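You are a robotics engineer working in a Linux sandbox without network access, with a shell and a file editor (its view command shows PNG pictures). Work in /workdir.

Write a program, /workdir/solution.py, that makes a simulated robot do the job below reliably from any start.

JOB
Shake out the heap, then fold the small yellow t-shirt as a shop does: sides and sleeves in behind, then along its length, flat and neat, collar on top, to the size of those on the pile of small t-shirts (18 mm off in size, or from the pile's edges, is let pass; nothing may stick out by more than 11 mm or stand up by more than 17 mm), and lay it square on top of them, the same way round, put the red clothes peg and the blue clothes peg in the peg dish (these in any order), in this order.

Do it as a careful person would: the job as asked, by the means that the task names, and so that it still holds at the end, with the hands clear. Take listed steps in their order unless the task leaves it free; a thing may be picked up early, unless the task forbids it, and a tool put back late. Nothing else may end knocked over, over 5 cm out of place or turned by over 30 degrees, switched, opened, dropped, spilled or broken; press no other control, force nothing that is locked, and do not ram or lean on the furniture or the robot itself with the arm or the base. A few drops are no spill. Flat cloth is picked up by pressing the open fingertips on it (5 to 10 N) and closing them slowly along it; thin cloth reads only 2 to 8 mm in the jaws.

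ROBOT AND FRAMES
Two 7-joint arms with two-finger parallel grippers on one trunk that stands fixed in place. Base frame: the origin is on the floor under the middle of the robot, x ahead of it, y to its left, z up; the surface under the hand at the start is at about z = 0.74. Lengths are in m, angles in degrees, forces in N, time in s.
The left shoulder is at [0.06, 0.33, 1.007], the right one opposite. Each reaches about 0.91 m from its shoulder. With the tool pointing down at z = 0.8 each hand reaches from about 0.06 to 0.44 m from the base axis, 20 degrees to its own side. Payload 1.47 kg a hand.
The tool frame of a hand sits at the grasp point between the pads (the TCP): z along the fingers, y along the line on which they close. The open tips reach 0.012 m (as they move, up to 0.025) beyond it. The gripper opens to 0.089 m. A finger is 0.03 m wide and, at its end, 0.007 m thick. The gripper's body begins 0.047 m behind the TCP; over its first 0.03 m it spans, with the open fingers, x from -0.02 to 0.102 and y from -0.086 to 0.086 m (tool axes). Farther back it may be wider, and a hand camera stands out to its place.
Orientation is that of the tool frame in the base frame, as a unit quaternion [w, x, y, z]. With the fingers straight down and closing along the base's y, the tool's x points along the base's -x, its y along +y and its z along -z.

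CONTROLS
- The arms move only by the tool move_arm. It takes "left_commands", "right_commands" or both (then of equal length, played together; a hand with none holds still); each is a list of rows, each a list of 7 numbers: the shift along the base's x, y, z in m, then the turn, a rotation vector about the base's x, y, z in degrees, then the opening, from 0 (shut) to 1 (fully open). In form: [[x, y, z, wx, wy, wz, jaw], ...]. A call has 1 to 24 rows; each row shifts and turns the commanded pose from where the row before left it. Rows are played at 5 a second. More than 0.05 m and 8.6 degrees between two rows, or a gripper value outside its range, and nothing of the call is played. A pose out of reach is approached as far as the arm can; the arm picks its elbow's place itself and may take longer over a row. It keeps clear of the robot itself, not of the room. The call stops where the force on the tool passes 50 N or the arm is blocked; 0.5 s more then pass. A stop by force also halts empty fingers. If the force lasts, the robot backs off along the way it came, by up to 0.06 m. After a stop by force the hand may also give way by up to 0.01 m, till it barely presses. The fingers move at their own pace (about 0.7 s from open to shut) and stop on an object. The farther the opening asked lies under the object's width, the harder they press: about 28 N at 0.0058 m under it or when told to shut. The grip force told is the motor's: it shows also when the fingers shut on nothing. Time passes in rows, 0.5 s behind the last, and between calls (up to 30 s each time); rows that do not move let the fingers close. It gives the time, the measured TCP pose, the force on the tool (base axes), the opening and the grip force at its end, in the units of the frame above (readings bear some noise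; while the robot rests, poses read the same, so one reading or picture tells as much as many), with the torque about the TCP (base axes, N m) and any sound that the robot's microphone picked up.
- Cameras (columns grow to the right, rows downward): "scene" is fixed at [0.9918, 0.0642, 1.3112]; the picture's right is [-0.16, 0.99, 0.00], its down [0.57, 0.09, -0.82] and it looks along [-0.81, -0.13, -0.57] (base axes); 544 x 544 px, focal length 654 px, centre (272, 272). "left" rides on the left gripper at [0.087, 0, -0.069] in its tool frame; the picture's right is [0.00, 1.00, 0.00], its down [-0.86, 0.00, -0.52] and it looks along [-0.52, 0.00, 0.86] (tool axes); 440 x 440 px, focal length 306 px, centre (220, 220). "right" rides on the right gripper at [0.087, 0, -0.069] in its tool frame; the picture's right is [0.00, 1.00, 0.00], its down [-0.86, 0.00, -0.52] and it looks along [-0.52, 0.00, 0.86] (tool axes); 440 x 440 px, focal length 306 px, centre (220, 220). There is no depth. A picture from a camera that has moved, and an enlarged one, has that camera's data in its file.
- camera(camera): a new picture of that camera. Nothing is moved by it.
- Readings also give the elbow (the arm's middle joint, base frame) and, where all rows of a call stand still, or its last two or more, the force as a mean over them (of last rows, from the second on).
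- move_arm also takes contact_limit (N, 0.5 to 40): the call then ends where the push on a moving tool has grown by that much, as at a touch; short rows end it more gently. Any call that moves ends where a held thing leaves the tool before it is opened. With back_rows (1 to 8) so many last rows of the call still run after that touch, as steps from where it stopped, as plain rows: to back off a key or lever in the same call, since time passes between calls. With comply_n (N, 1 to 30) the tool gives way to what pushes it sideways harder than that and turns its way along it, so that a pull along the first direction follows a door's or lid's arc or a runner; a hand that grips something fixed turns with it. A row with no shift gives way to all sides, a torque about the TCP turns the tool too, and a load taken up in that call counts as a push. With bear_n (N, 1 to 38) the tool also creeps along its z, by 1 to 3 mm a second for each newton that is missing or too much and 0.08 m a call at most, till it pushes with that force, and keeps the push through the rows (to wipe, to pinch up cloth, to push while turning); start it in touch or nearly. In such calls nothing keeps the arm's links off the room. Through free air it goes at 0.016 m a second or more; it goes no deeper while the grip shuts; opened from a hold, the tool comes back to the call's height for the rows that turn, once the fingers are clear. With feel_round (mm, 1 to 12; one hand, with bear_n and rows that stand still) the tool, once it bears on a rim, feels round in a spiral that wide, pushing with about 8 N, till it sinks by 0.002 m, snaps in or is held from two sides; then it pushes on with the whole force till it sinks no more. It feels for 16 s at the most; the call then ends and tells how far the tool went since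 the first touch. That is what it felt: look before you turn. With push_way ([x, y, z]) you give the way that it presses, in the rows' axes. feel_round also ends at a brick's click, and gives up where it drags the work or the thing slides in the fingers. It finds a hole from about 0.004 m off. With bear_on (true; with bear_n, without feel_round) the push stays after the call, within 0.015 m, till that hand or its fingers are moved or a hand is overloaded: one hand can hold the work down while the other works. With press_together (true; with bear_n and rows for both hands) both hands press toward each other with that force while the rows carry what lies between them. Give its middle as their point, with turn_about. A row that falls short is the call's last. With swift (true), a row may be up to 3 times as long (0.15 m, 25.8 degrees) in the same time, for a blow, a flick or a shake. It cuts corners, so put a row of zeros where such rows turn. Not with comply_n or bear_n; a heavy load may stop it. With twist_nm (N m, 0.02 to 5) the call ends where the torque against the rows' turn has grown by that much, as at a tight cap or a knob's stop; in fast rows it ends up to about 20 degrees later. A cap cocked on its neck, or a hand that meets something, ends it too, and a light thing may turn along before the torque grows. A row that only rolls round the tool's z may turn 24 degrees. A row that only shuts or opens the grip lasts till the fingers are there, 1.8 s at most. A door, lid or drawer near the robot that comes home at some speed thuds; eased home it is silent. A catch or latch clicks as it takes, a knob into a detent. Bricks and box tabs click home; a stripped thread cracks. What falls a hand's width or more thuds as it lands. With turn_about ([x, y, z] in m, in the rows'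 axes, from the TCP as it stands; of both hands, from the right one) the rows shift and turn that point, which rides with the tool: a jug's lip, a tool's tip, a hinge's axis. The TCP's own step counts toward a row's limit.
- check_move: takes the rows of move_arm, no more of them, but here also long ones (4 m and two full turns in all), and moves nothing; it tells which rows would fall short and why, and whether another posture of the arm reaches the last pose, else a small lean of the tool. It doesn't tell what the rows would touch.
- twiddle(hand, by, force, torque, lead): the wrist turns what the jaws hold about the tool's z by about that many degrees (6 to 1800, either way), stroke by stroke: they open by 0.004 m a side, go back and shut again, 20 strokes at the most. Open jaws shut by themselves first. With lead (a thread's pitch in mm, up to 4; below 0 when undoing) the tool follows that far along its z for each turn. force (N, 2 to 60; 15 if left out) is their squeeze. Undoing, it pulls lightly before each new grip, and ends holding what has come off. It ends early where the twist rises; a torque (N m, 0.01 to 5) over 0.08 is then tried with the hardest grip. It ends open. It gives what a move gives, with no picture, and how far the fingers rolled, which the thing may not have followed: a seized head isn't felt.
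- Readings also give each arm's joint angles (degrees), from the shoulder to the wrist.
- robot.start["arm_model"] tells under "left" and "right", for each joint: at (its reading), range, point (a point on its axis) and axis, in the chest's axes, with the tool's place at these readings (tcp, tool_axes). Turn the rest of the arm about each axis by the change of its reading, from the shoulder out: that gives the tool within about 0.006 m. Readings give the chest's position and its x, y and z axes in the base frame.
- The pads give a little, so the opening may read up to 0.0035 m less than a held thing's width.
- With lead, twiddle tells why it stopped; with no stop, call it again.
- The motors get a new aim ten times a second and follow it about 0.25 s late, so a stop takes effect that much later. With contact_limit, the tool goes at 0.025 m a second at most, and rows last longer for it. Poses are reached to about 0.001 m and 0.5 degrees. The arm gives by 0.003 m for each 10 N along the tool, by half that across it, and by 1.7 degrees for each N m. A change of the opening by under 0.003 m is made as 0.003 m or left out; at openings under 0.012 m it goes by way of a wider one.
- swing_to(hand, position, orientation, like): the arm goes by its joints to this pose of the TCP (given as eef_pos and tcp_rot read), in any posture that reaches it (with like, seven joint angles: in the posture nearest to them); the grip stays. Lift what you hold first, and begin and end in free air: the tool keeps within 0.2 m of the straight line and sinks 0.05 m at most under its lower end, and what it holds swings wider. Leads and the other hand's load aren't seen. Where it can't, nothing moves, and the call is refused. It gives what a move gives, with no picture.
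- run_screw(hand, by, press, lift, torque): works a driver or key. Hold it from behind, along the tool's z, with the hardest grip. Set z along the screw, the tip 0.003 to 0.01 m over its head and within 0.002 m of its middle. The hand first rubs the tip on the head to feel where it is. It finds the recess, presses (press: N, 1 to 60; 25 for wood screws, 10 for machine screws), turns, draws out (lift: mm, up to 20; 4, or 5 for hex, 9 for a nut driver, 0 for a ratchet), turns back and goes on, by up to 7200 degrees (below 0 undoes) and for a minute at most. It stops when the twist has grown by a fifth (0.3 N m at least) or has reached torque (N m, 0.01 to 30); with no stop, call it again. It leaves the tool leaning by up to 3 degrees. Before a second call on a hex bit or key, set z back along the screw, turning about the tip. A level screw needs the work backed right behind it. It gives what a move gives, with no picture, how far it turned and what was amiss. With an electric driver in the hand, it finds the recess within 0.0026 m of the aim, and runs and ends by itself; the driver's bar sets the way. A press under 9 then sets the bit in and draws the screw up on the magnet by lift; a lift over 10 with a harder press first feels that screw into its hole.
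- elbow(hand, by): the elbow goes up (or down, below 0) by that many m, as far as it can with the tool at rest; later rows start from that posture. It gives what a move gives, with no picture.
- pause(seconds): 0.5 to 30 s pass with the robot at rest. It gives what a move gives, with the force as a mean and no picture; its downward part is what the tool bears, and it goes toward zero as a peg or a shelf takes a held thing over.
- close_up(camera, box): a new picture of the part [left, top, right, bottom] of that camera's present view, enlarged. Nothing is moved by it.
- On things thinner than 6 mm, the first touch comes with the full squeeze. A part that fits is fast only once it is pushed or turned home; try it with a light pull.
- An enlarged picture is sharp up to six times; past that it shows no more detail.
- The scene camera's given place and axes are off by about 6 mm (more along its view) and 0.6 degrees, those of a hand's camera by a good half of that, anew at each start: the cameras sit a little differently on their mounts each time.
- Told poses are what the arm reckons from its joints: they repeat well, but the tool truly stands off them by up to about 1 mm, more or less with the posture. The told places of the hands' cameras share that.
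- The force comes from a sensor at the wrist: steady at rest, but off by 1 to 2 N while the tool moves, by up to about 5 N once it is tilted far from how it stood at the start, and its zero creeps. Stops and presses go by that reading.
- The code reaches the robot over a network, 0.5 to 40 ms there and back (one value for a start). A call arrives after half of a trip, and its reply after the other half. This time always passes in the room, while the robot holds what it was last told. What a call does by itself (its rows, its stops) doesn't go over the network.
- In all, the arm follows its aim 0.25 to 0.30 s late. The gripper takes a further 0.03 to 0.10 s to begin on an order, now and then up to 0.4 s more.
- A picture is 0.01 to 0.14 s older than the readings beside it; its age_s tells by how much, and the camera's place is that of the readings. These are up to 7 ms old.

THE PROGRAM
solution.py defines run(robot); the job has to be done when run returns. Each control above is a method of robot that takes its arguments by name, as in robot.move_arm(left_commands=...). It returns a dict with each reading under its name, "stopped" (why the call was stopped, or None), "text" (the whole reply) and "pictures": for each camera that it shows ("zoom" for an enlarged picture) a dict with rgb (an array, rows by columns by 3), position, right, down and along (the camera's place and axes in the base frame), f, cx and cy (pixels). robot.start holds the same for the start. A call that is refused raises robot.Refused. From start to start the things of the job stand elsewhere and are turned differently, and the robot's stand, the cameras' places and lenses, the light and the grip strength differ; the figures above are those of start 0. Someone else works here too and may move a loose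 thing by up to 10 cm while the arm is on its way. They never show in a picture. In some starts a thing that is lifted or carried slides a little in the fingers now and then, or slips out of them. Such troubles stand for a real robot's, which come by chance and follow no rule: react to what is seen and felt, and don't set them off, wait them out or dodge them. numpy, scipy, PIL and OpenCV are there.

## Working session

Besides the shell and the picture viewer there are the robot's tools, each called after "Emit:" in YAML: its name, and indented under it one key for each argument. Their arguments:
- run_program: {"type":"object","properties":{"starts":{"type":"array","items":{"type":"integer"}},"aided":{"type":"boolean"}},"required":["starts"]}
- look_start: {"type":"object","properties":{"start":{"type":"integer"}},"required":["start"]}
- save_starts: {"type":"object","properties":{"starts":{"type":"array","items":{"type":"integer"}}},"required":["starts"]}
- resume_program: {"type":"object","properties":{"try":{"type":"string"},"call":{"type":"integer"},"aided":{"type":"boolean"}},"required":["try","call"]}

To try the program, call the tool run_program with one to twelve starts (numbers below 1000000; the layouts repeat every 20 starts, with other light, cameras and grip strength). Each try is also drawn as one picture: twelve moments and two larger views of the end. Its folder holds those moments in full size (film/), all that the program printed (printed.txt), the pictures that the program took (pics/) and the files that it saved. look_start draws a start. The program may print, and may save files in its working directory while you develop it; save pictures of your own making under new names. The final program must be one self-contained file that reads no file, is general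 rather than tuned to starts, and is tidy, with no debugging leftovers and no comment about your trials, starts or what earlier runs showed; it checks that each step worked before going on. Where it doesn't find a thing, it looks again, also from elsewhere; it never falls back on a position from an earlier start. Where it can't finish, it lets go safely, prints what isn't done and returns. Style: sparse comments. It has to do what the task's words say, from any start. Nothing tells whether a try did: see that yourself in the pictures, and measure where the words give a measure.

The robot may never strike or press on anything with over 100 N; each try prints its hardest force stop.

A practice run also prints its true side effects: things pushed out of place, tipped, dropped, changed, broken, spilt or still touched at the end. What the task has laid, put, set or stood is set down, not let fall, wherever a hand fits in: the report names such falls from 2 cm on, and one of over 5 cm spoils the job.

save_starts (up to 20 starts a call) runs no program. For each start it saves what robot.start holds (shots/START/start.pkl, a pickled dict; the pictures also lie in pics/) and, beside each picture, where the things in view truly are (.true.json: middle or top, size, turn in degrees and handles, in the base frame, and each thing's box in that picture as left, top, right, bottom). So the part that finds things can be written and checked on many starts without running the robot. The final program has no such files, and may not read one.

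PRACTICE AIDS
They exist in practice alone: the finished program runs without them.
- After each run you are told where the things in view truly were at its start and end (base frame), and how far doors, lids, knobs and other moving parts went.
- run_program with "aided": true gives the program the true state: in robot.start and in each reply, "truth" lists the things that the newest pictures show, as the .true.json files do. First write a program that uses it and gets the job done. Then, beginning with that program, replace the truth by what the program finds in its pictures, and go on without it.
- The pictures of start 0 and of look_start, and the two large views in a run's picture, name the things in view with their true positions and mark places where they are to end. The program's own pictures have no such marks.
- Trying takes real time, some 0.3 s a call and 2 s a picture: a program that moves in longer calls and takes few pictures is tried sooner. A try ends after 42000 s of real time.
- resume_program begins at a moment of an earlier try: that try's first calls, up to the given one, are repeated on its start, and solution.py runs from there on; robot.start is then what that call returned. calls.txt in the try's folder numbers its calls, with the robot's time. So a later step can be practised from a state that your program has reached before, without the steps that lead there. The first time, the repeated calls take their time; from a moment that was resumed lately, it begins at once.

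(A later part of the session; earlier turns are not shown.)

View /workdir/w/a.png

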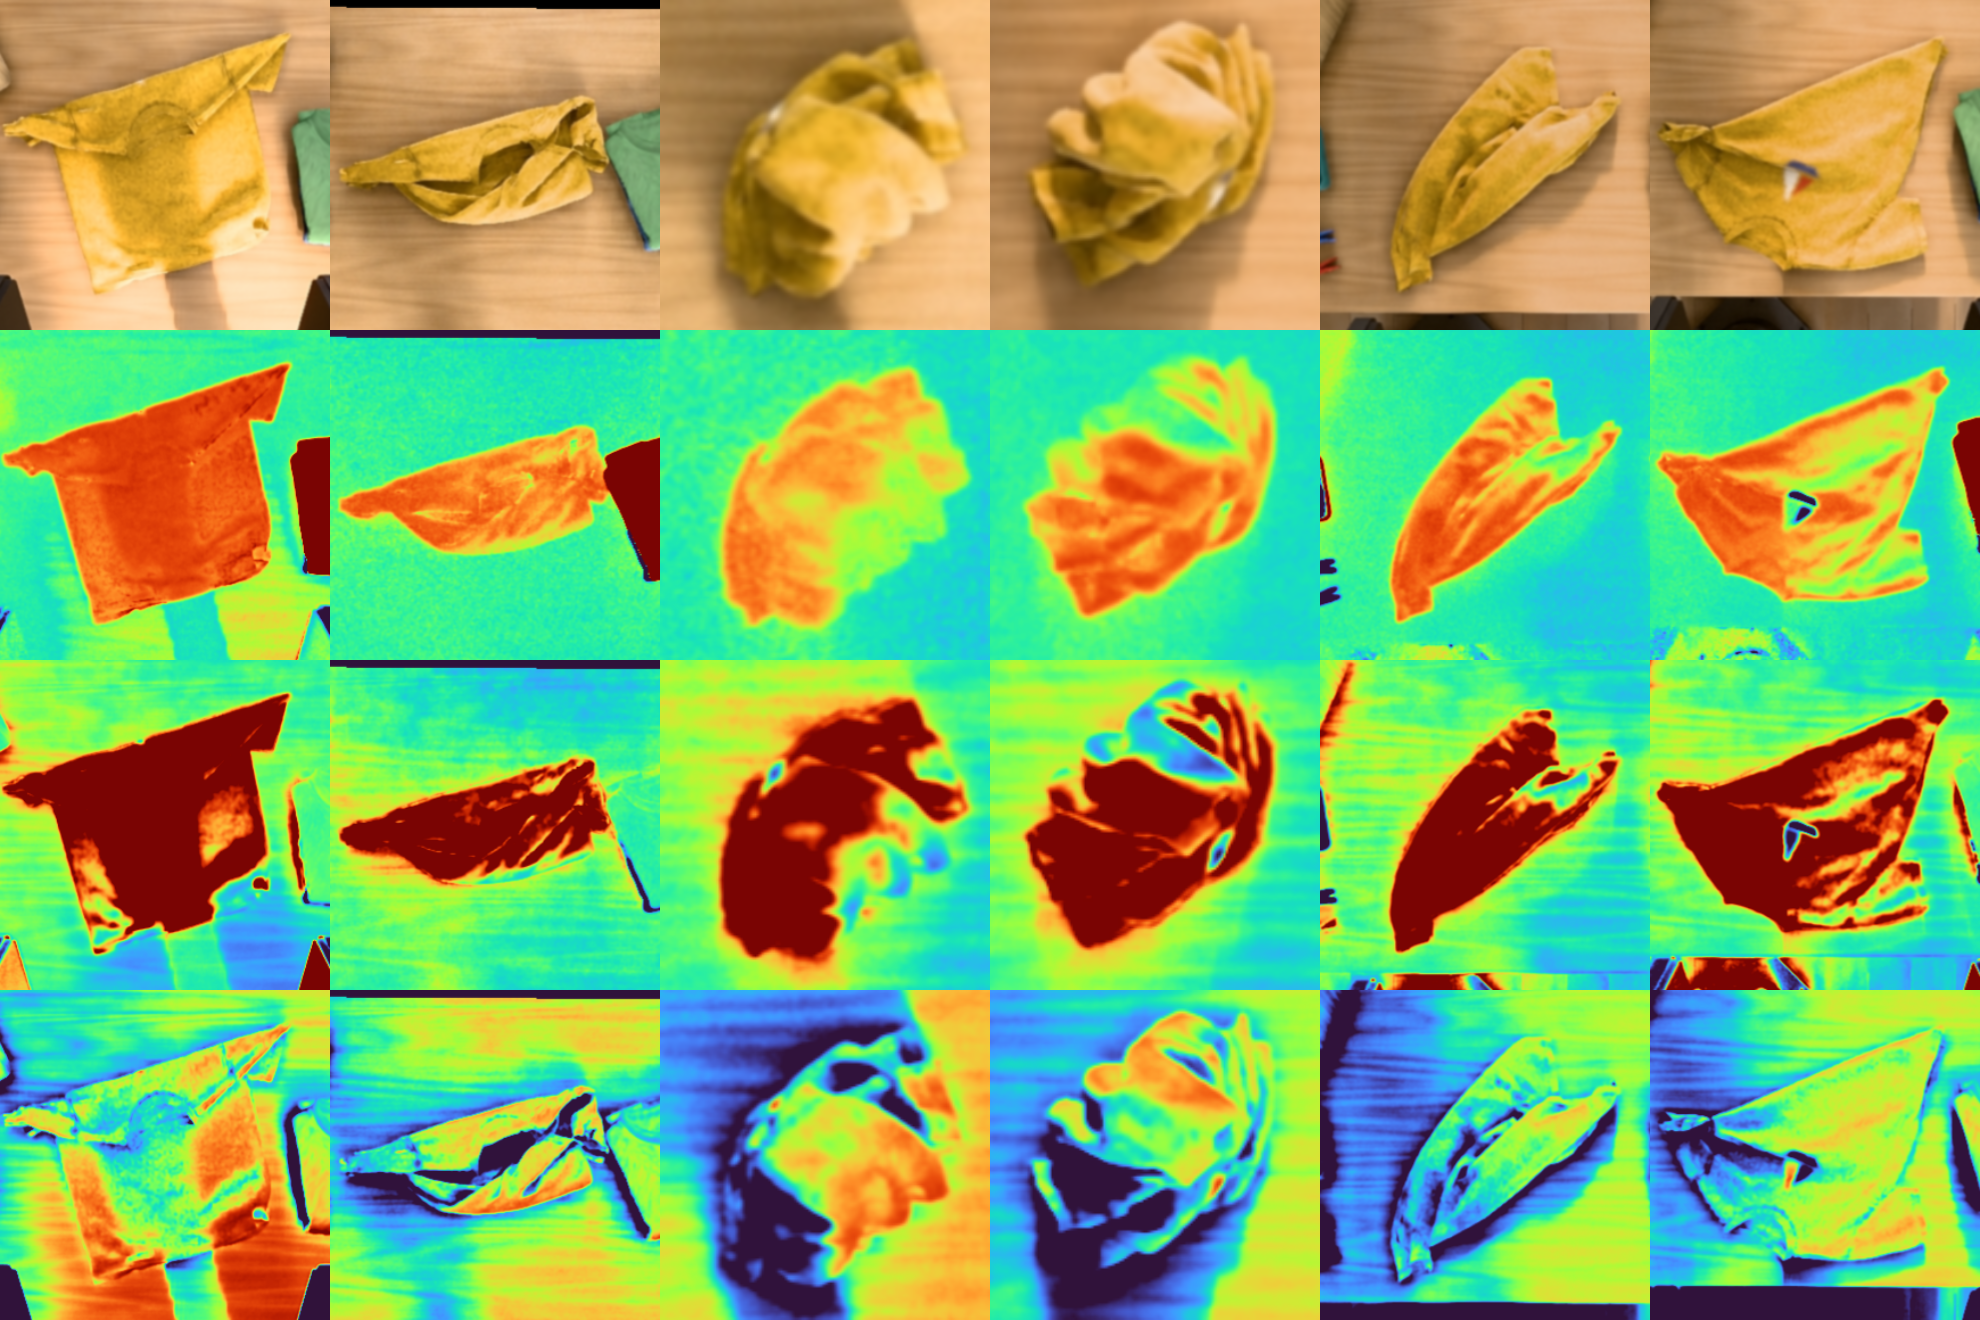

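```bash
cd /workdir; ls; ls w; wc -l w/*.py; cat w/head.py w/dbg.py w/vis.py
```

```text
pics
runs
shots
solution.py
start0
w
a.png
arms.py
b.png
dbg.py
e1.py
e10.py
e11.py
e12.py
e2.py
e3.py
e4.py
e5.py
e6.py
e7.py
e8.py
e9.py
ends.py
feas.py
head.py
kin.py
last.py
lib0.py
lib1.py
lib2.py
mk.sh
mock.py
mock2.py
rowsview.py
rv.py
seg0.py
segt.py
sheet.py
st.py
starts0.png
starts1.png
starts2.png
starts3.png
t1.py
t_009.png
t_010.png
t_011.png
t_012.png
t_013.png
t_014.png
tri.py
util.py
vis.py
  101 w/arms.py
   28 w/dbg.py
   13 w/e1.py
   46 w/e10.py
   46 w/e11.py
   65 w/e12.py
   13 w/e2.py
   55 w/e3.py
  107 w/e4.py
  202 w/e5.py
   54 w/e6.py
   55 w/e7.py
   59 w/e8.py
   54 w/e9.py
   16 w/ends.py
   28 w/feas.py
   65 w/head.py
   45 w/kin.py
   18 w/last.py
   62 w/lib0.py
   98 w/lib1.py
  129 w/lib2.py
   54 w/mock.py
    8 w/mock2.py
   32 w/rowsview.py
   36 w/rv.py
   17 w/seg0.py
   18 w/segt.py
   14 w/sheet.py
   33 w/st.py
   11 w/t1.py
   19 w/tri.py
   26 w/util.py
   79 w/vis.py
 1706 total
import cv2
import numpy as np
from numpy.linalg import norm
from scipy.spatial.transform import Rotation as Rot

TABLE = 0.74
HANDS = ('left', 'right')
SHOULDER = {'left': np.array([0.06, 0.33, 1.007]), 'right': np.array([0.06, -0.33, 1.007])}
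POSTURE = {'left': [30, 10, 0, 80, 0, 100, 0], 'right': [10, 10, 0, 80, 0, 100, 0]}
FULL = 0.089
NIB = 0.024
UP = np.array([0., 0., 1.])


def unit(v):
    return np.asarray(v, float) / (norm(v) + 1e-12)


def way(degrees):
    return np.array([np.cos(np.radians(degrees)), np.sin(np.radians(degrees))])


def angle(v):
    return np.degrees(np.arctan2(v[1], v[0]))


def wrap(a, period=360):
    return (a + period / 2) % period - period / 2


def leftof(v):
    return np.array([-v[1], v[0]])


def at(xy, height):
    return np.array([xy[0], xy[1], TABLE + height])


def tilt(toward, lean):
    e = way(toward)
    return Rot.from_rotvec(np.radians(lean) * np.array([e[1], -e[0], 0]))


def facing(heading, lean=0.):
    """Fingers down, camera toward heading, fingertips leaning that way."""
    return tilt(heading, lean) * Rot.from_euler('z', heading, degrees=True) * Rot.from_euler('x', 180, degrees=True)


def azimuth(hand, p):
    return angle(np.asarray(p)[:2] - SHOULDER[hand][:2])


def stretch(hand, nib, rot):
    """Distance from shoulder to wrist that a fingertip pose asks for."""
    z = rot.apply(UP)
    flange = np.asarray(nib) - (0.247 + NIB) * z - SHOULDER[hand]
    return norm(flange - 0.076 * unit(flange - (flange @ z) * z))


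def reaching(hand, nib, rot, limit=0.618):
    """The orientation rot, leant away from the shoulder as far as the reach needs."""
    tries = [tilt(azimuth(hand, nib), lean) * rot for lean in range(0, 88, 3)]
    return next((r for r in tries if stretch(hand, nib, r) < limit), min(tries, key=lambda r: stretch(hand, nib, r)))


import sys, time
np.set_printoptions(precision=3, suppress=True, linewidth=200)
LOG = open('log.txt', 'w'); T0 = time.time(); CALL = [0]
def say(*a): print(*a, file=LOG, flush=True)
def log(r, hs):
    CALL[0] += 1
    f = sys._getframe(1); names = []
    while f and f.f_code.co_name != 'run': names.append(f.f_code.co_name); f = f.f_back
    tag = '.'.join(n for n in names[::-1] if n not in ('play', 'move'))
    say(f"#{CALL[0]} [{r['time_s']:.1f}s/{time.time()-T0:.0f}] {tag or 'run'}", *[f"{h[0]}:{np.array(r[h+'_eef_pos'])} F{np.array(r[h+'_force'])} w{r[h+'_width']} J{np.round(r[h+'_joint angles']).astype(int)}" for h in hs], r['stopped'] or '')
    for l in r['text'].split('\n'):
        k = l.split(':')[0]
        if l and not (k.startswith(('left_', 'right_', 'chest', 'time_s', 'truth')) or 'allow a turn' in k): say('     >', l[:260])
TRUTH = {}
def loglook(r, cam):
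    CALL[0] += 1
    say(f'#{CALL[0]} look', cam)
    for t in r.get('truth') or []:
        if 'centre' in t: TRUTH[t['name']] = t
        if 'yellow' in t['name']: say('   truth', {k: v for k, v in t.items() if k not in ('name', 'box')})
import signal
def _dog(*a): raise SystemExit('watchdog')
try:
    signal.signal(signal.SIGVTALRM, _dog); signal.setitimer(signal.ITIMER_VIRTUAL, 400, 5)
except Exception as e: say('no watchdog', e)
try:
    import resource; resource.setrlimit(resource.RLIMIT_CPU, (900, 900))
except Exception as e: say('no rlimit', e)
RES = 0.002
GX, GY, GN = 1.15, 0.45, (520, 720)


def cell(xy):
    xy = np.asarray(xy, float)
    return np.stack([GY - xy[..., 1], GX - xy[..., 0]], -1) / RES


def place(uv):
    uv = np.asarray(uv, float)
    return np.stack([GX - uv[..., 1] * RES, GY - uv[..., 0] * RES], -1)


def disc(r):
    n = 2 * int(round(r / RES)) + 1
    return cv2.getStructuringElement(cv2.MORPH_ELLIPSE, (n, n))


def opened(mask, r):
    return cv2.morphologyEx(mask.astype('u1'), cv2.MORPH_OPEN, disc(r))


def closed(mask, r):
    return cv2.morphologyEx(mask.astype('u1'), cv2.MORPH_CLOSE, disc(r))


def blobs(mask, least=0.):
    """The filled outlines of a mask, largest first."""
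    found = cv2.findContours(mask.astype('u1'), cv2.RETR_EXTERNAL, cv2.CHAIN_APPROX_NONE)[0]
    found = sorted((c for c in found if cv2.contourArea(c) * RES ** 2 > least), key=cv2.contourArea, reverse=True)
    return [Blob(c) for c in found[:8]]


class Blob:
    def __init__(self, contour):
        self.mask = cv2.drawContours(np.zeros(GN, 'u1'), [contour], -1, 1, -1)
        self.edge = place(contour[:, 0])
        self.points = place(np.argwhere(self.mask)[:, ::-1])
        self.centre = self.points.mean(0)
        self.area = len(self.points) * RES ** 2

    def nearest(self, xy):
        return self.edge[np.argmin(norm(self.edge - xy, axis=1))]


class View:
    """A picture laid out on a level plane, with its colours sorted."""

    def __init__(self, pic, z=TABLE + 0.005):
        self.pic = pic
        xy = place(np.dstack(np.meshgrid(np.arange(GN[1]), np.arange(GN[0]))))
        ray = np.dstack([xy, np.full(GN, z)]) - pic['position']
        depth = np.maximum(ray @ pic['along'], 1e-3)
        u = pic['cx'] + pic['f'] * (ray @ pic['right']) / depth - 0.5
        v = pic['cy'] + pic['f'] * (ray @ pic['down']) / depth - 0.5
        rows, cols = pic['rgb'].shape[:2]
        self.seen = (u > 0) & (u < cols - 1) & (v > 0) & (v < rows - 1)
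        rgb = cv2.GaussianBlur(np.asarray(pic['rgb'], 'f4'), (0, 0), 0.7)
        self.rgb = cv2.remap(rgb, u.astype('f4'), v.astype('f4'), cv2.INTER_LINEAR) * self.seen[..., None]
        r, g, b = np.moveaxis(self.rgb + 1, 2, 0)
        woody = (r > g) & (g > b) & (b > 0.55 * g) & (g > 60) & (r > 1.15 * b)
        wood = np.median(self.rgb[woody], axis=0) if woody.sum() > 500 else np.array([175., 135., 95.])
        hue = (g - b) / np.maximum(r - b, 8) - (wood[1] - wood[2]) / (wood[0] - wood[2])
        depth = wood[2] / wood[1] - b / g
        warm = (r > g * 0.97) & (r > 1.25 * b) & (g > 18)
        dim = np.clip(1 - g / wood[1], 0, 1)
        score = hue + 0.45 * depth - 0.22 * dim
        self.yellow = warm & (score > 0.08) & (hue > 0.055)
        self.sure = warm & (score > 0.2) & (hue > 0.08) & (depth > 0.22)
        self.wood = warm & ~self.yellow & (np.abs(hue) < 0.1) & (g > 0.4 * wood[1])
        self.hue, self.depth, self.score = hue, depth, score

    def shirt(self):
        near = cv2.dilate(opened(self.sure, 0.004), disc(0.03)) > 0
        bright = self.rgb[..., 0] > 215
        mask = opened(closed(self.yellow & (near | bright), 0.002), 0.004)
        found = blobs(mask, 0.004)
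        return max(found, key=lambda b: self.sure[b.mask > 0].sum(), default=None)
```

```bash
cd /workdir; cat w/arms.py; cat w/mk.sh; nproc; free -g
```

```text
class Arms:
    """Moves the hands; places are those of the shut fingertips."""

    def __init__(self, robot):
        self.robot = robot
        self.now = robot.start
        self.jaw = {h: 1. for h in HANDS}
        self.heading = {}

    def rot(self, hand):
        return Rot.from_quat(np.roll(self.now[hand + '_tcp_rot'], -1))

    def nib(self, hand):
        return np.array(self.now[hand + '_eef_pos']) + NIB * self.rot(hand).apply(UP)

    def force(self, hand):
        return np.array(self.now[hand + '_force'])

    def play(self, rows, **options):
        for i in range(0, len(next(iter(rows.values()))), 24):
            part = {h + '_commands': np.array(r[i:i + 24], float).tolist() for h, r in rows.items()}
            self.now = self.robot.move_arm(**part, **options)
            log(self.now, list(rows))
            for h in rows:
                self.jaw[h] = part[h + '_commands'][-1][6]
            if self.now['stopped']:
                return False
        return True

    def move(self, paths, step=0.048, **options):
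        """paths: for each hand a list of (nib, orientation, opening); None keeps the last."""
        last = {h: (self.nib(h), self.rot(h), self.jaw[h]) for h in paths}
        rows = {h: [] for h in paths}
        turn = 8.4 * min(2.5, max(1, step / 0.048))
        for stops in zip(*paths.values()):
            legs, n = {}, 1
            for h, stop in zip(paths, stops):
                p0, r0, j0 = last[h]
                p1, r1, j1 = last[h] = [old if new is None else new for new, old in zip([*stop, None, None], last[h])]
                spin = (r1 * r0.inv()).as_rotvec(degrees=True)
                shift = p1 - p0 - NIB * (r1.apply(UP) - r0.apply(UP))
                n = max(n, int(np.ceil(max(norm(shift) / step, norm(spin) / turn) - 1e-6)))
                legs[h] = shift, spin, j0, j1
            for h, (shift, spin, j0, j1) in legs.items():
                rows[h] += [[*shift / n, *spin / n, j0 + (j1 - j0) * (k + 1) / n] for k in range(n)]
        return self.play(rows, swift=step > 0.049, **options)

    def swing(self, hand, nib, rot):
        self.now = self.robot.swing_to(hand=hand, position=(nib - NIB * rot.apply(UP)).tolist(),
                                       orientation=np.roll(rot.as_quat(), 1).tolist(), like=POSTURE[hand])
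        log(self.now, [hand])

    def carry(self, paths, step=0.048):
        """Takes held cloth through places, with the heading of the pinch."""
        return self.move({h: [(p, reaching(h, p, facing(self.heading[h]))) for p in path]
                          for h, path in paths.items()}, step)

    def stance(self, hand, xy, heading, least=0):
        """The heading and lean nearest to those asked for that reach a place."""
        own = azimuth(hand, xy)
        for share in np.linspace(0, 1, 11):
            h = heading + (own - heading) * share
            for lean in range(least, max(least, int(16 + 32 * share)) + 1, 2):
                if stretch(hand, at(xy, 0.03), facing(h, lean)) < 0.625:
                    return h, lean
        return own, 48

    def pinch(self, targets, width=0.04, base=0., lift=0.03):
        """targets: for each hand a place and a heading; the fingers close across the heading."""
        poses = {}
        short = NIB + 0.030 - np.sqrt(0.055 ** 2 - (width / 2 - 0.0089) ** 2)
        for h, (xy, *wish) in targets.items():
            self.heading[h], lean = self.stance(h, xy, *wish)
            rot = facing(self.heading[h], lean)
            poses[h] = at(xy, base + 0.002 + 0.012 * np.sin(np.radians(lean))) + short * rot.apply(UP), rot
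        self.move({h: [(p + 0.07 * UP, r, width / FULL)] for h, (p, r) in poses.items()}, 0.1)
        self.move({h: [(p + 0.025 * UP, r), (p + 0.005 * UP, r), (p, r)] for h, (p, r) in poses.items()})
        rows = {}
        for h in targets:
            trim = np.clip((self.force(h)[2] - 5) * 0.0003, -0.0015, 0.006)
            rock = WIG * way(self.heading[h])
            rows[h] = [[*rock * (-1) ** k, trim * (k == 0), 0, 0, 0, width / FULL * max(0, 1 - (k + 1) / 4)]
                       for k in range(8)] + [[0, 0, lift / 3, 0, 0, 0, 0], [0, 0, lift * 2 / 3, 0, 0, 0, 0]]
        self.play(rows)
        return all(self.now[h + '_width'] > 0.0008 for h in targets)

    def release(self, hands, away=None):
        rows = {}
        for h in hands:
            e = np.zeros(2) if away is None else away
            rows[h] = [[*0.001 * e, 0.0015, 0, 0, 0, 0.3], [*0.002 * e, 0.002, 0, 0, 0, 0.3],
                       [*0.008 * e, 0.003, 0, 0, 0, 0.3], [*0.02 * e, 0.02, 0, 0, 0, 0.3], [0, 0, 0.045, 0, 0, 0, 0.3]]
        self.play(rows)

    def shake(self, hands, size, times=2):
        self.play({h: [[0, 0, -size, 0, 0, 0, 0], [0] * 7, [0, 0, size, 0, 0, 0, 0], [0] * 7] * times for h in hands},
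                  swift=True)


cd /workdir/w; cat head.py dbg.py vis.py arms.py "$@" > ../solution.py
2
               total        used        free      shared  buff/cache   available
Mem:               3           0           3           0           0           3
Swap:              0           0           0
```

```bash
cd /workdir; cat w/e5.py
```

```text
WIG = 0.0012
DRY = False
KEY = {.3613: 0, .3702: 1, .4832: 2, .4062: 3, .471: 4, .3926: 5, .3853: 6, .3955: 7, .3558: 8, .431: 9, .3523: 10, .5583: 11, .3906: 12, .3575: 13, .4376: 14, .3928: 15, .371: 16, .4097: 17, .4432: 19}
# second tip, hold heading, second hem lay, cuff share, release lean, hands in length fold
VAR = {0: ('S', 90, 0, 0, 0, 2), 1: ('S', 0, 0, 1, 25, 1), 2: ('S', 90, 1, 1, 25, 2), 5: ('S', 90, 0, 1, 25, 1), 9: ('S', 0, 0, 0, 0, 2), 14: ('S', 0, 1, 0, 25, 1),
       4: ('H', 90, 0, 1, 0, 1), 7: ('H', 0, 0, 0, 25, 2), 10: ('H', 90, 1, 0, 25, 2), 12: ('H', 0, 1, 1, 0, 1), 16: ('H', 0, 0, 1, 25, 2), 19: ('H', 90, 0, 0, 25, 1)}

class Job:
    def __init__(s, robot):
        s.robot = robot; s.a = Arms(robot)
        loglook(robot.start, 'start'); CALL[0] = 0
        c = np.array(TRUTH['small yellow t-shirt']['centre'][:2]); s.c = c
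        s.x0 = c[0] - 0.25; s.xh = max(0.385, s.x0 + 0.035); s.yc = c[1] + 0.015; s.ymax = c[1] + 0.255
        s.park = {'left': (np.array([0.45, 0.12, 1.13]), facing(-35, 45)), 'right': (np.array([s.xh + 0.05, s.yc - 0.03, 1.24]), facing(0, 33))}
    def look(s, cam='right'):
        r = s.robot.camera(camera=cam); loglook(r, cam)
        if cam == 'right': s.view = View(r['pictures'][cam]); s.blob = s.view.shirt()
    def home(s, hs=HANDS):
        s.a.move({h: [(*s.park[h], 1.)] for h in hs}, 0.11); s.look()
    def keys(s, ideal):
        t = TRUTH['small yellow t-shirt']
        if DRY: return [np.array(p, float) for p in ideal]
        return [np.array(p[:2]) for p in t['own_corners']] + [np.array(t['neck'][:2])]
    def flat(s, o, a=0):
        u = way(a); v = leftof(u); o = np.array(o)
        return [o - 0.15 * v, o + 0.15 * v, o + 0.28 * u + 0.225 * v, o + 0.28 * u - 0.225 * v, o + 0.42 * u]
    def edge(s, p, inset=0.013):
        if DRY: return p
        e = s.blob.nearest(p); inner = s.blob.points[norm(s.blob.points - e, axis=1) < 0.04].mean(0)
        return e + inset * unit(inner - e)
    def near(s, h, heading, xy):
        own = azimuth(h, xy); return own + wrap(heading - own, 180)
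    def line(s, q, out):
        a = s.a
        a.pinch({'right': (q, s.near('right', out, q))}, 0.045)
        top = np.array([s.xh + 0.18, s.yc - 0.06, 1.36])
        a.carry({'right': [at(q, 0.2)]}, 0.1)
        a.heading['right'] = 0
        a.carry({'right': [top]}, 0.1)
        a.shake(['right'], 0.09)
        end = np.array([s.xh + 0.02, s.yc + 0.18]); d = way(-42)
        a.carry({'right': [at(end + 0.53 * d, 0.56)]}, 0.07)
        a.carry({'right': [at(end + 0.52 * d, 0.51), at(end + 0.03 * d, 0.05), at(end, 0.012)]}, 0.06)
        a.release(['right']); s.home(['right'])
        return end, d
    def spread(s, pts, heads, span, hang, mid, d, drag, travel, high):
        a = s.a
        ok = a.pinch({h: (p, s.near(h, hd, p)) for h, p, hd in zip(HANDS, pts, heads)})
        turn = angle(d) - angle(pts[1] - pts[0])
        for h in HANDS: a.heading[h] = np.clip(a.heading[h] + wrap(turn), -130, 110)
        def pair(m, z): return {'left': at(m - d * span / 2, z), 'right': at(m + d * span / 2, z)}
        def both(stops, step=0.048): return a.carry({h: [pair(m, z)[h] for m, z in stops] for h in HANDS}, step)
        while norm(pair(mid - drag * travel, hang)['left'] - SHOULDER['left']) > 0.895: travel -= 0.01
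        say('travel', travel)
        begin = mid - drag * travel
        hold = mid - drag * travel * (0.7 if drag[0] < 0 else 1)
        both([(hold, hang + high)], 0.08)
        for i in range(5):
            f = (a.force('left') - a.force('right'))[:2] @ d / 2
            if f > 0.9 or DRY: break
            span += 0.016
            both([(hold, hang + high)])
        span -= max(0, f - 1) * 0.004
        say('span', span, f)
        a.shake(HANDS, 0.06)
        s.look('scene')
        both([(begin, hang + 0.02)])
        both([(begin + 0.01 * drag, hang), (mid - 0.04 * drag, 0.04), (mid, 0.012)], 0.055)
        a.release(HANDS); s.home()
    def hemlay(s, ideal, hd):
        H1, H2, S1, S2, N = s.keys(ideal)
        l, r = sorted([H1, H2], key=lambda p: -p[1]); l, r = s.edge(l, 0.017), s.edge(r, 0.017); e = angle(r - l)
        heads = (e + 3, e + 3) if hd else (e + 90, e + 90)
        s.spread((l, r), heads, 0.25, 0.41, np.array([s.xh + 0.005, s.yc - 0.01]), way(-86), way(184), 0.43, 0.07)
    def side(s, sign, ideal, share, lean):
        a = s.a
        H1, H2, S1, S2, N = s.keys(ideal)
        if sign > 0:
            s.o = (H1 + H2) / 2; s.u = unit(N - s.o)
        o, u = s.o, s.u; v = sign * leftof(u)
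        H, S = (H2, S1) if ((H2 - H1) @ v > 0) else (H1, S2)
        H = s.edge(H, 0) - 0.010 * v + 0.014 * u
        if share and not DRY:
            c = s.blob.edge[norm(s.blob.edge - S, axis=1) < 0.07]
            S = c[np.argmax(c @ (v + 0.25 * u))] - 0.014 * v - 0.008 * u
        else: S = s.edge(S, 0.012)
        pts = {'left': H, 'right': S}
        a.pinch({'left': (H, angle(u) - 12, 44), 'right': (S, angle(u) + 12 * (sign > 0))}, lift=0.015)
        R0 = {h: a.rot(h) for h in HANDS}
        shift = 0.03
        if sign > 0:
            while norm(o - (0.143 - shift) * v - SHOULDER['left'][:2]) > 0.765 and o[1] + 0.107 + shift < s.ymax - 0.04: shift += 0.005
        else: shift = 0.
        say('side', sign, o, u, H, S, shift)
        s.o = o = o + shift * v
        paths = {}
        for h, p in pts.items():
            along, out = (p - o) @ u, (p - o) @ v + shift - 0.02
            line = 0.09 + 0.0225 * along / 0.40; flap = out - line
            def P(lat, z, l=0):
                q = at(o + along * u + lat * v, z)
                return q, reaching(h, q, tilt(angle(v), l * (0.6 if h == 'left' else 0)) * R0[h], 0.628)
            paths[h] = [P(out - 0.004, 0.03), P(line + 0.55 * flap, 0.012 + 0.6 * flap), P(line - 0.2 * flap, 0.012 + 0.7 * flap, lean / 2), P(line - 0.8 * flap, 0.016 + 0.3 * flap, lean), P(line - flap + 0.003, 0.016, lean)]
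        a.move(paths, 0.035)
        a.release(HANDS, -v); s.home()
    def length(s, n):
        a = s.a; o, u = s.o, s.u; v = leftof(u)
        if DRY: lo, hi, mid = 0, 0.43, 0
        else:
            A, B = (s.blob.points - o) @ u, (s.blob.points - o) @ v
            mid = (np.percentile(B, 2) + np.percentile(B, 98)) / 2
            lo, hi = np.percentile(A[abs(B - mid) < 0.06], 0.7), np.percentile(A, 99.7)
        say('length', lo, hi, mid)
        o = o + mid * v + lo * u; flap = hi - lo - 0.244 - 0.032
        pts = {'left': 0.068, 'right': -0.068} if n == 2 else {'right': 0.}
        a.pinch({h: (o + 0.012 * u + l * v, angle(u) - 90) for h, l in pts.items()}, lift=0.015) if n == 1 else a.pinch({h: (o + 0.012 * u + l * v, angle(u) + (90 if h == 'left' else -90)) for h, l in pts.items()}, lift=0.015)
        back = 0.02
        while n == 2 and norm(o + (2 * flap + 0.03 - back) * u + 0.068 * v - SHOULDER['left'][:2]) > 0.78: back += 0.01
        f = o + (flap + 0.032 - back) * u
        a.carry({h: [at(f + x * u + l * v, z) for x, z in [(-flap + 0.006, 0.035), (-0.55 * flap, 0.012 + 0.65 * flap), (0.2 * flap, 0.012 + 0.8 * flap), (0.8 * flap, 0.02 + 0.3 * flap), (flap - 0.008, 0.024)]] for h, l in pts.items()}, 0.04)
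        a.release(list(pts), u); s.home()
        s.f = f
    def transfer(s):
        a = s.a; u = s.u; v = leftof(u); f = s.f
        if not DRY:
            A, B = (s.blob.points - f) @ u, (s.blob.points - f) @ v
            mid = (np.percentile(B, 2) + np.percentile(B, 98)) / 2
            f = f + mid * v + np.percentile(A[abs(B - mid) < 0.04], 0.7) * u
        t = TRUTH.get('small green t-shirt') or next((t for k, t in TRUTH.items() if 'green' in k), dict(centre=[s.c[0], s.c[1] - 0.35], yaw=-90))
        pc = np.array(t['centre'][:2]); pu = way(wrap(t['yaw'] + 90, 180))
        say('pile', t, f)
        a.pinch({'right': (f + 0.014 * u, angle(u) + 90)}, 0.05)
        a.carry({'right': [at(f + 0.04 * u, 0.12), at(f + 0.2 * u, 0.33)]})
        s.look('scene'); s.look('left')
        far = pc + 0.11 * pu; near = pc - 0.115 * pu
        a.heading['right'] = angle(pu)
        a.carry({'right': [at((f + 0.2 * u + far) / 2, 0.33)]})
        a.heading['right'] = angle(pu) - 90
        a.carry({'right': [at(far, 0.31)]})
        s.look('scene'); s.look('left')
        a.carry({'right': [at(far, 0.27), at(near + 0.03 * pu, 0.08), at(near, 0.055)]}, 0.04)
        a.release(['right'], -pu)
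        s.park['right'] = (at(pc - 0.07 * pu, 0.38), facing(0, 33))
        s.home(['right']); s.look('scene')

class Dry(Arms):
    def __init__(s, robot, a):
        s.__dict__.update(a.__dict__); s.real = dict(a.now); s.now = dict(a.now); s.acc = {h: [] for h in HANDS}; s.tags = []
    def move(s, paths, step=0.048, **o):
        for stops in zip(*paths.values()):
            Arms.move(s, {h: [p] for h, p in zip(paths, stops)}, step)
    def play(s, rows, **o):
        f = sys._getframe(1); names = []
        while f and f.f_code.co_name != 'run': names.append(f.f_code.co_name); f = f.f_back
        tag = '.'.join(n for n in names[::-1] if n not in ('play', 'move'))
        for h in HANDS:
            R = Rot.identity(); d = np.zeros(3)
            for r in rows.get(h, []): d = d + r[:3]; R = Rot.from_rotvec(r[3:6], degrees=True) * R
            s.acc[h].append([*d, *R.as_rotvec(degrees=True), 0.3])
            s.now[h + '_eef_pos'] = np.array(s.now[h + '_eef_pos']) + d
            s.now[h + '_tcp_rot'] = np.roll((R * s.rot(h)).as_quat(), 1)
        s.tags.append(tag)
        if 'home' in tag and len(rows) == 2 or len(s.tags) == 24 or tag in ('line.home', 'transfer.home'):
            try: t = s.robot.check_move(**{h + '_commands': np.array(s.acc[h], float).tolist() for h in HANDS})['text']
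            except Exception as e: t = repr(e)
            say(list(enumerate(s.tags, 1))); say('  CHECK', t[:900])
            s.acc = {h: [] for h in HANDS}; s.tags = []

def run(robot):
    global TABLE, WIG
    j = Job(robot); a = j.a
    second, hd, again, share, lean, n = VAR[KEY[robot.start['right_eef_pos'][0]]]
    say(second, hd, again, share, lean, n)
    for h in HANDS[::-1]: a.swing(h, *j.park[h])
    j.look()
    if DRY:
        for WIG in (0.0006, 0.0012, 0.002, 0.0012)[:4 * (second == 'S' and hd == 90 and not again)]:
            a.pinch({'right': (j.c + [-0.15, 0.15], 0)})
        j.home(); j.a = a = Dry(robot, a)
    H1, H2, S1, S2, N = j.keys([j.c] * 2 + [j.c + [0.018, -0.1]] * 2 + [j.c + [0.1, -0.06]])
    q = S1 + 0.015 * unit(N - S1)
    end, d = j.line(q, angle(q - j.c))
    H1, H2, S1, S2, N = j.keys([end + 0.48 * d, end, end, end + 0.46 * d, end])
    l, r = j.edge(S1, 0.015), j.edge(H1 if second == 'H' else S2, 0.015); e = angle(r - l)
    d = way(-72); mid = np.array([j.xh + 0.31, j.yc])
    j.spread((l, r), (e, e), 0.41, 0.31, mid, d, leftof(d), 0.32, 0.07)
    if second == 'S':
        j.hemlay(j.flat(mid - 0.28 * leftof(d), 18), hd)
    else:
        H1, H2, S1, S2, N = j.keys([mid, mid, mid - 0.22 * d, mid + [-0.3, -0.11], mid + [-0.26, 0.14]])
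        pts = []
        for S in (S1, S2):
            m = N + 0.5 * (S - N); o = leftof(unit(S - N)); o = o * np.sign(o @ (N - (S1 + S2) / 2))
            pts.append(j.edge(m + 0.04 * o, 0.014))
        e = angle(pts[1] - pts[0]); d = way(-78)
        j.spread(pts, (e + 3, e + 3) if hd else (e + 90, e + 90), 0.21, 0.39, np.array([j.xh + 0.375, j.yc + 0.04]), d, leftof(d), 0.41, 0.07)
    o = [j.xh, j.yc]
    if again: j.hemlay(j.flat(o, 12 * (second == 'H')), hd)
    j.side(1, j.flat(o), share, lean)
    j.side(-1, j.flat(j.o), share, lean)
    j.length(n)
    j.transfer()
```

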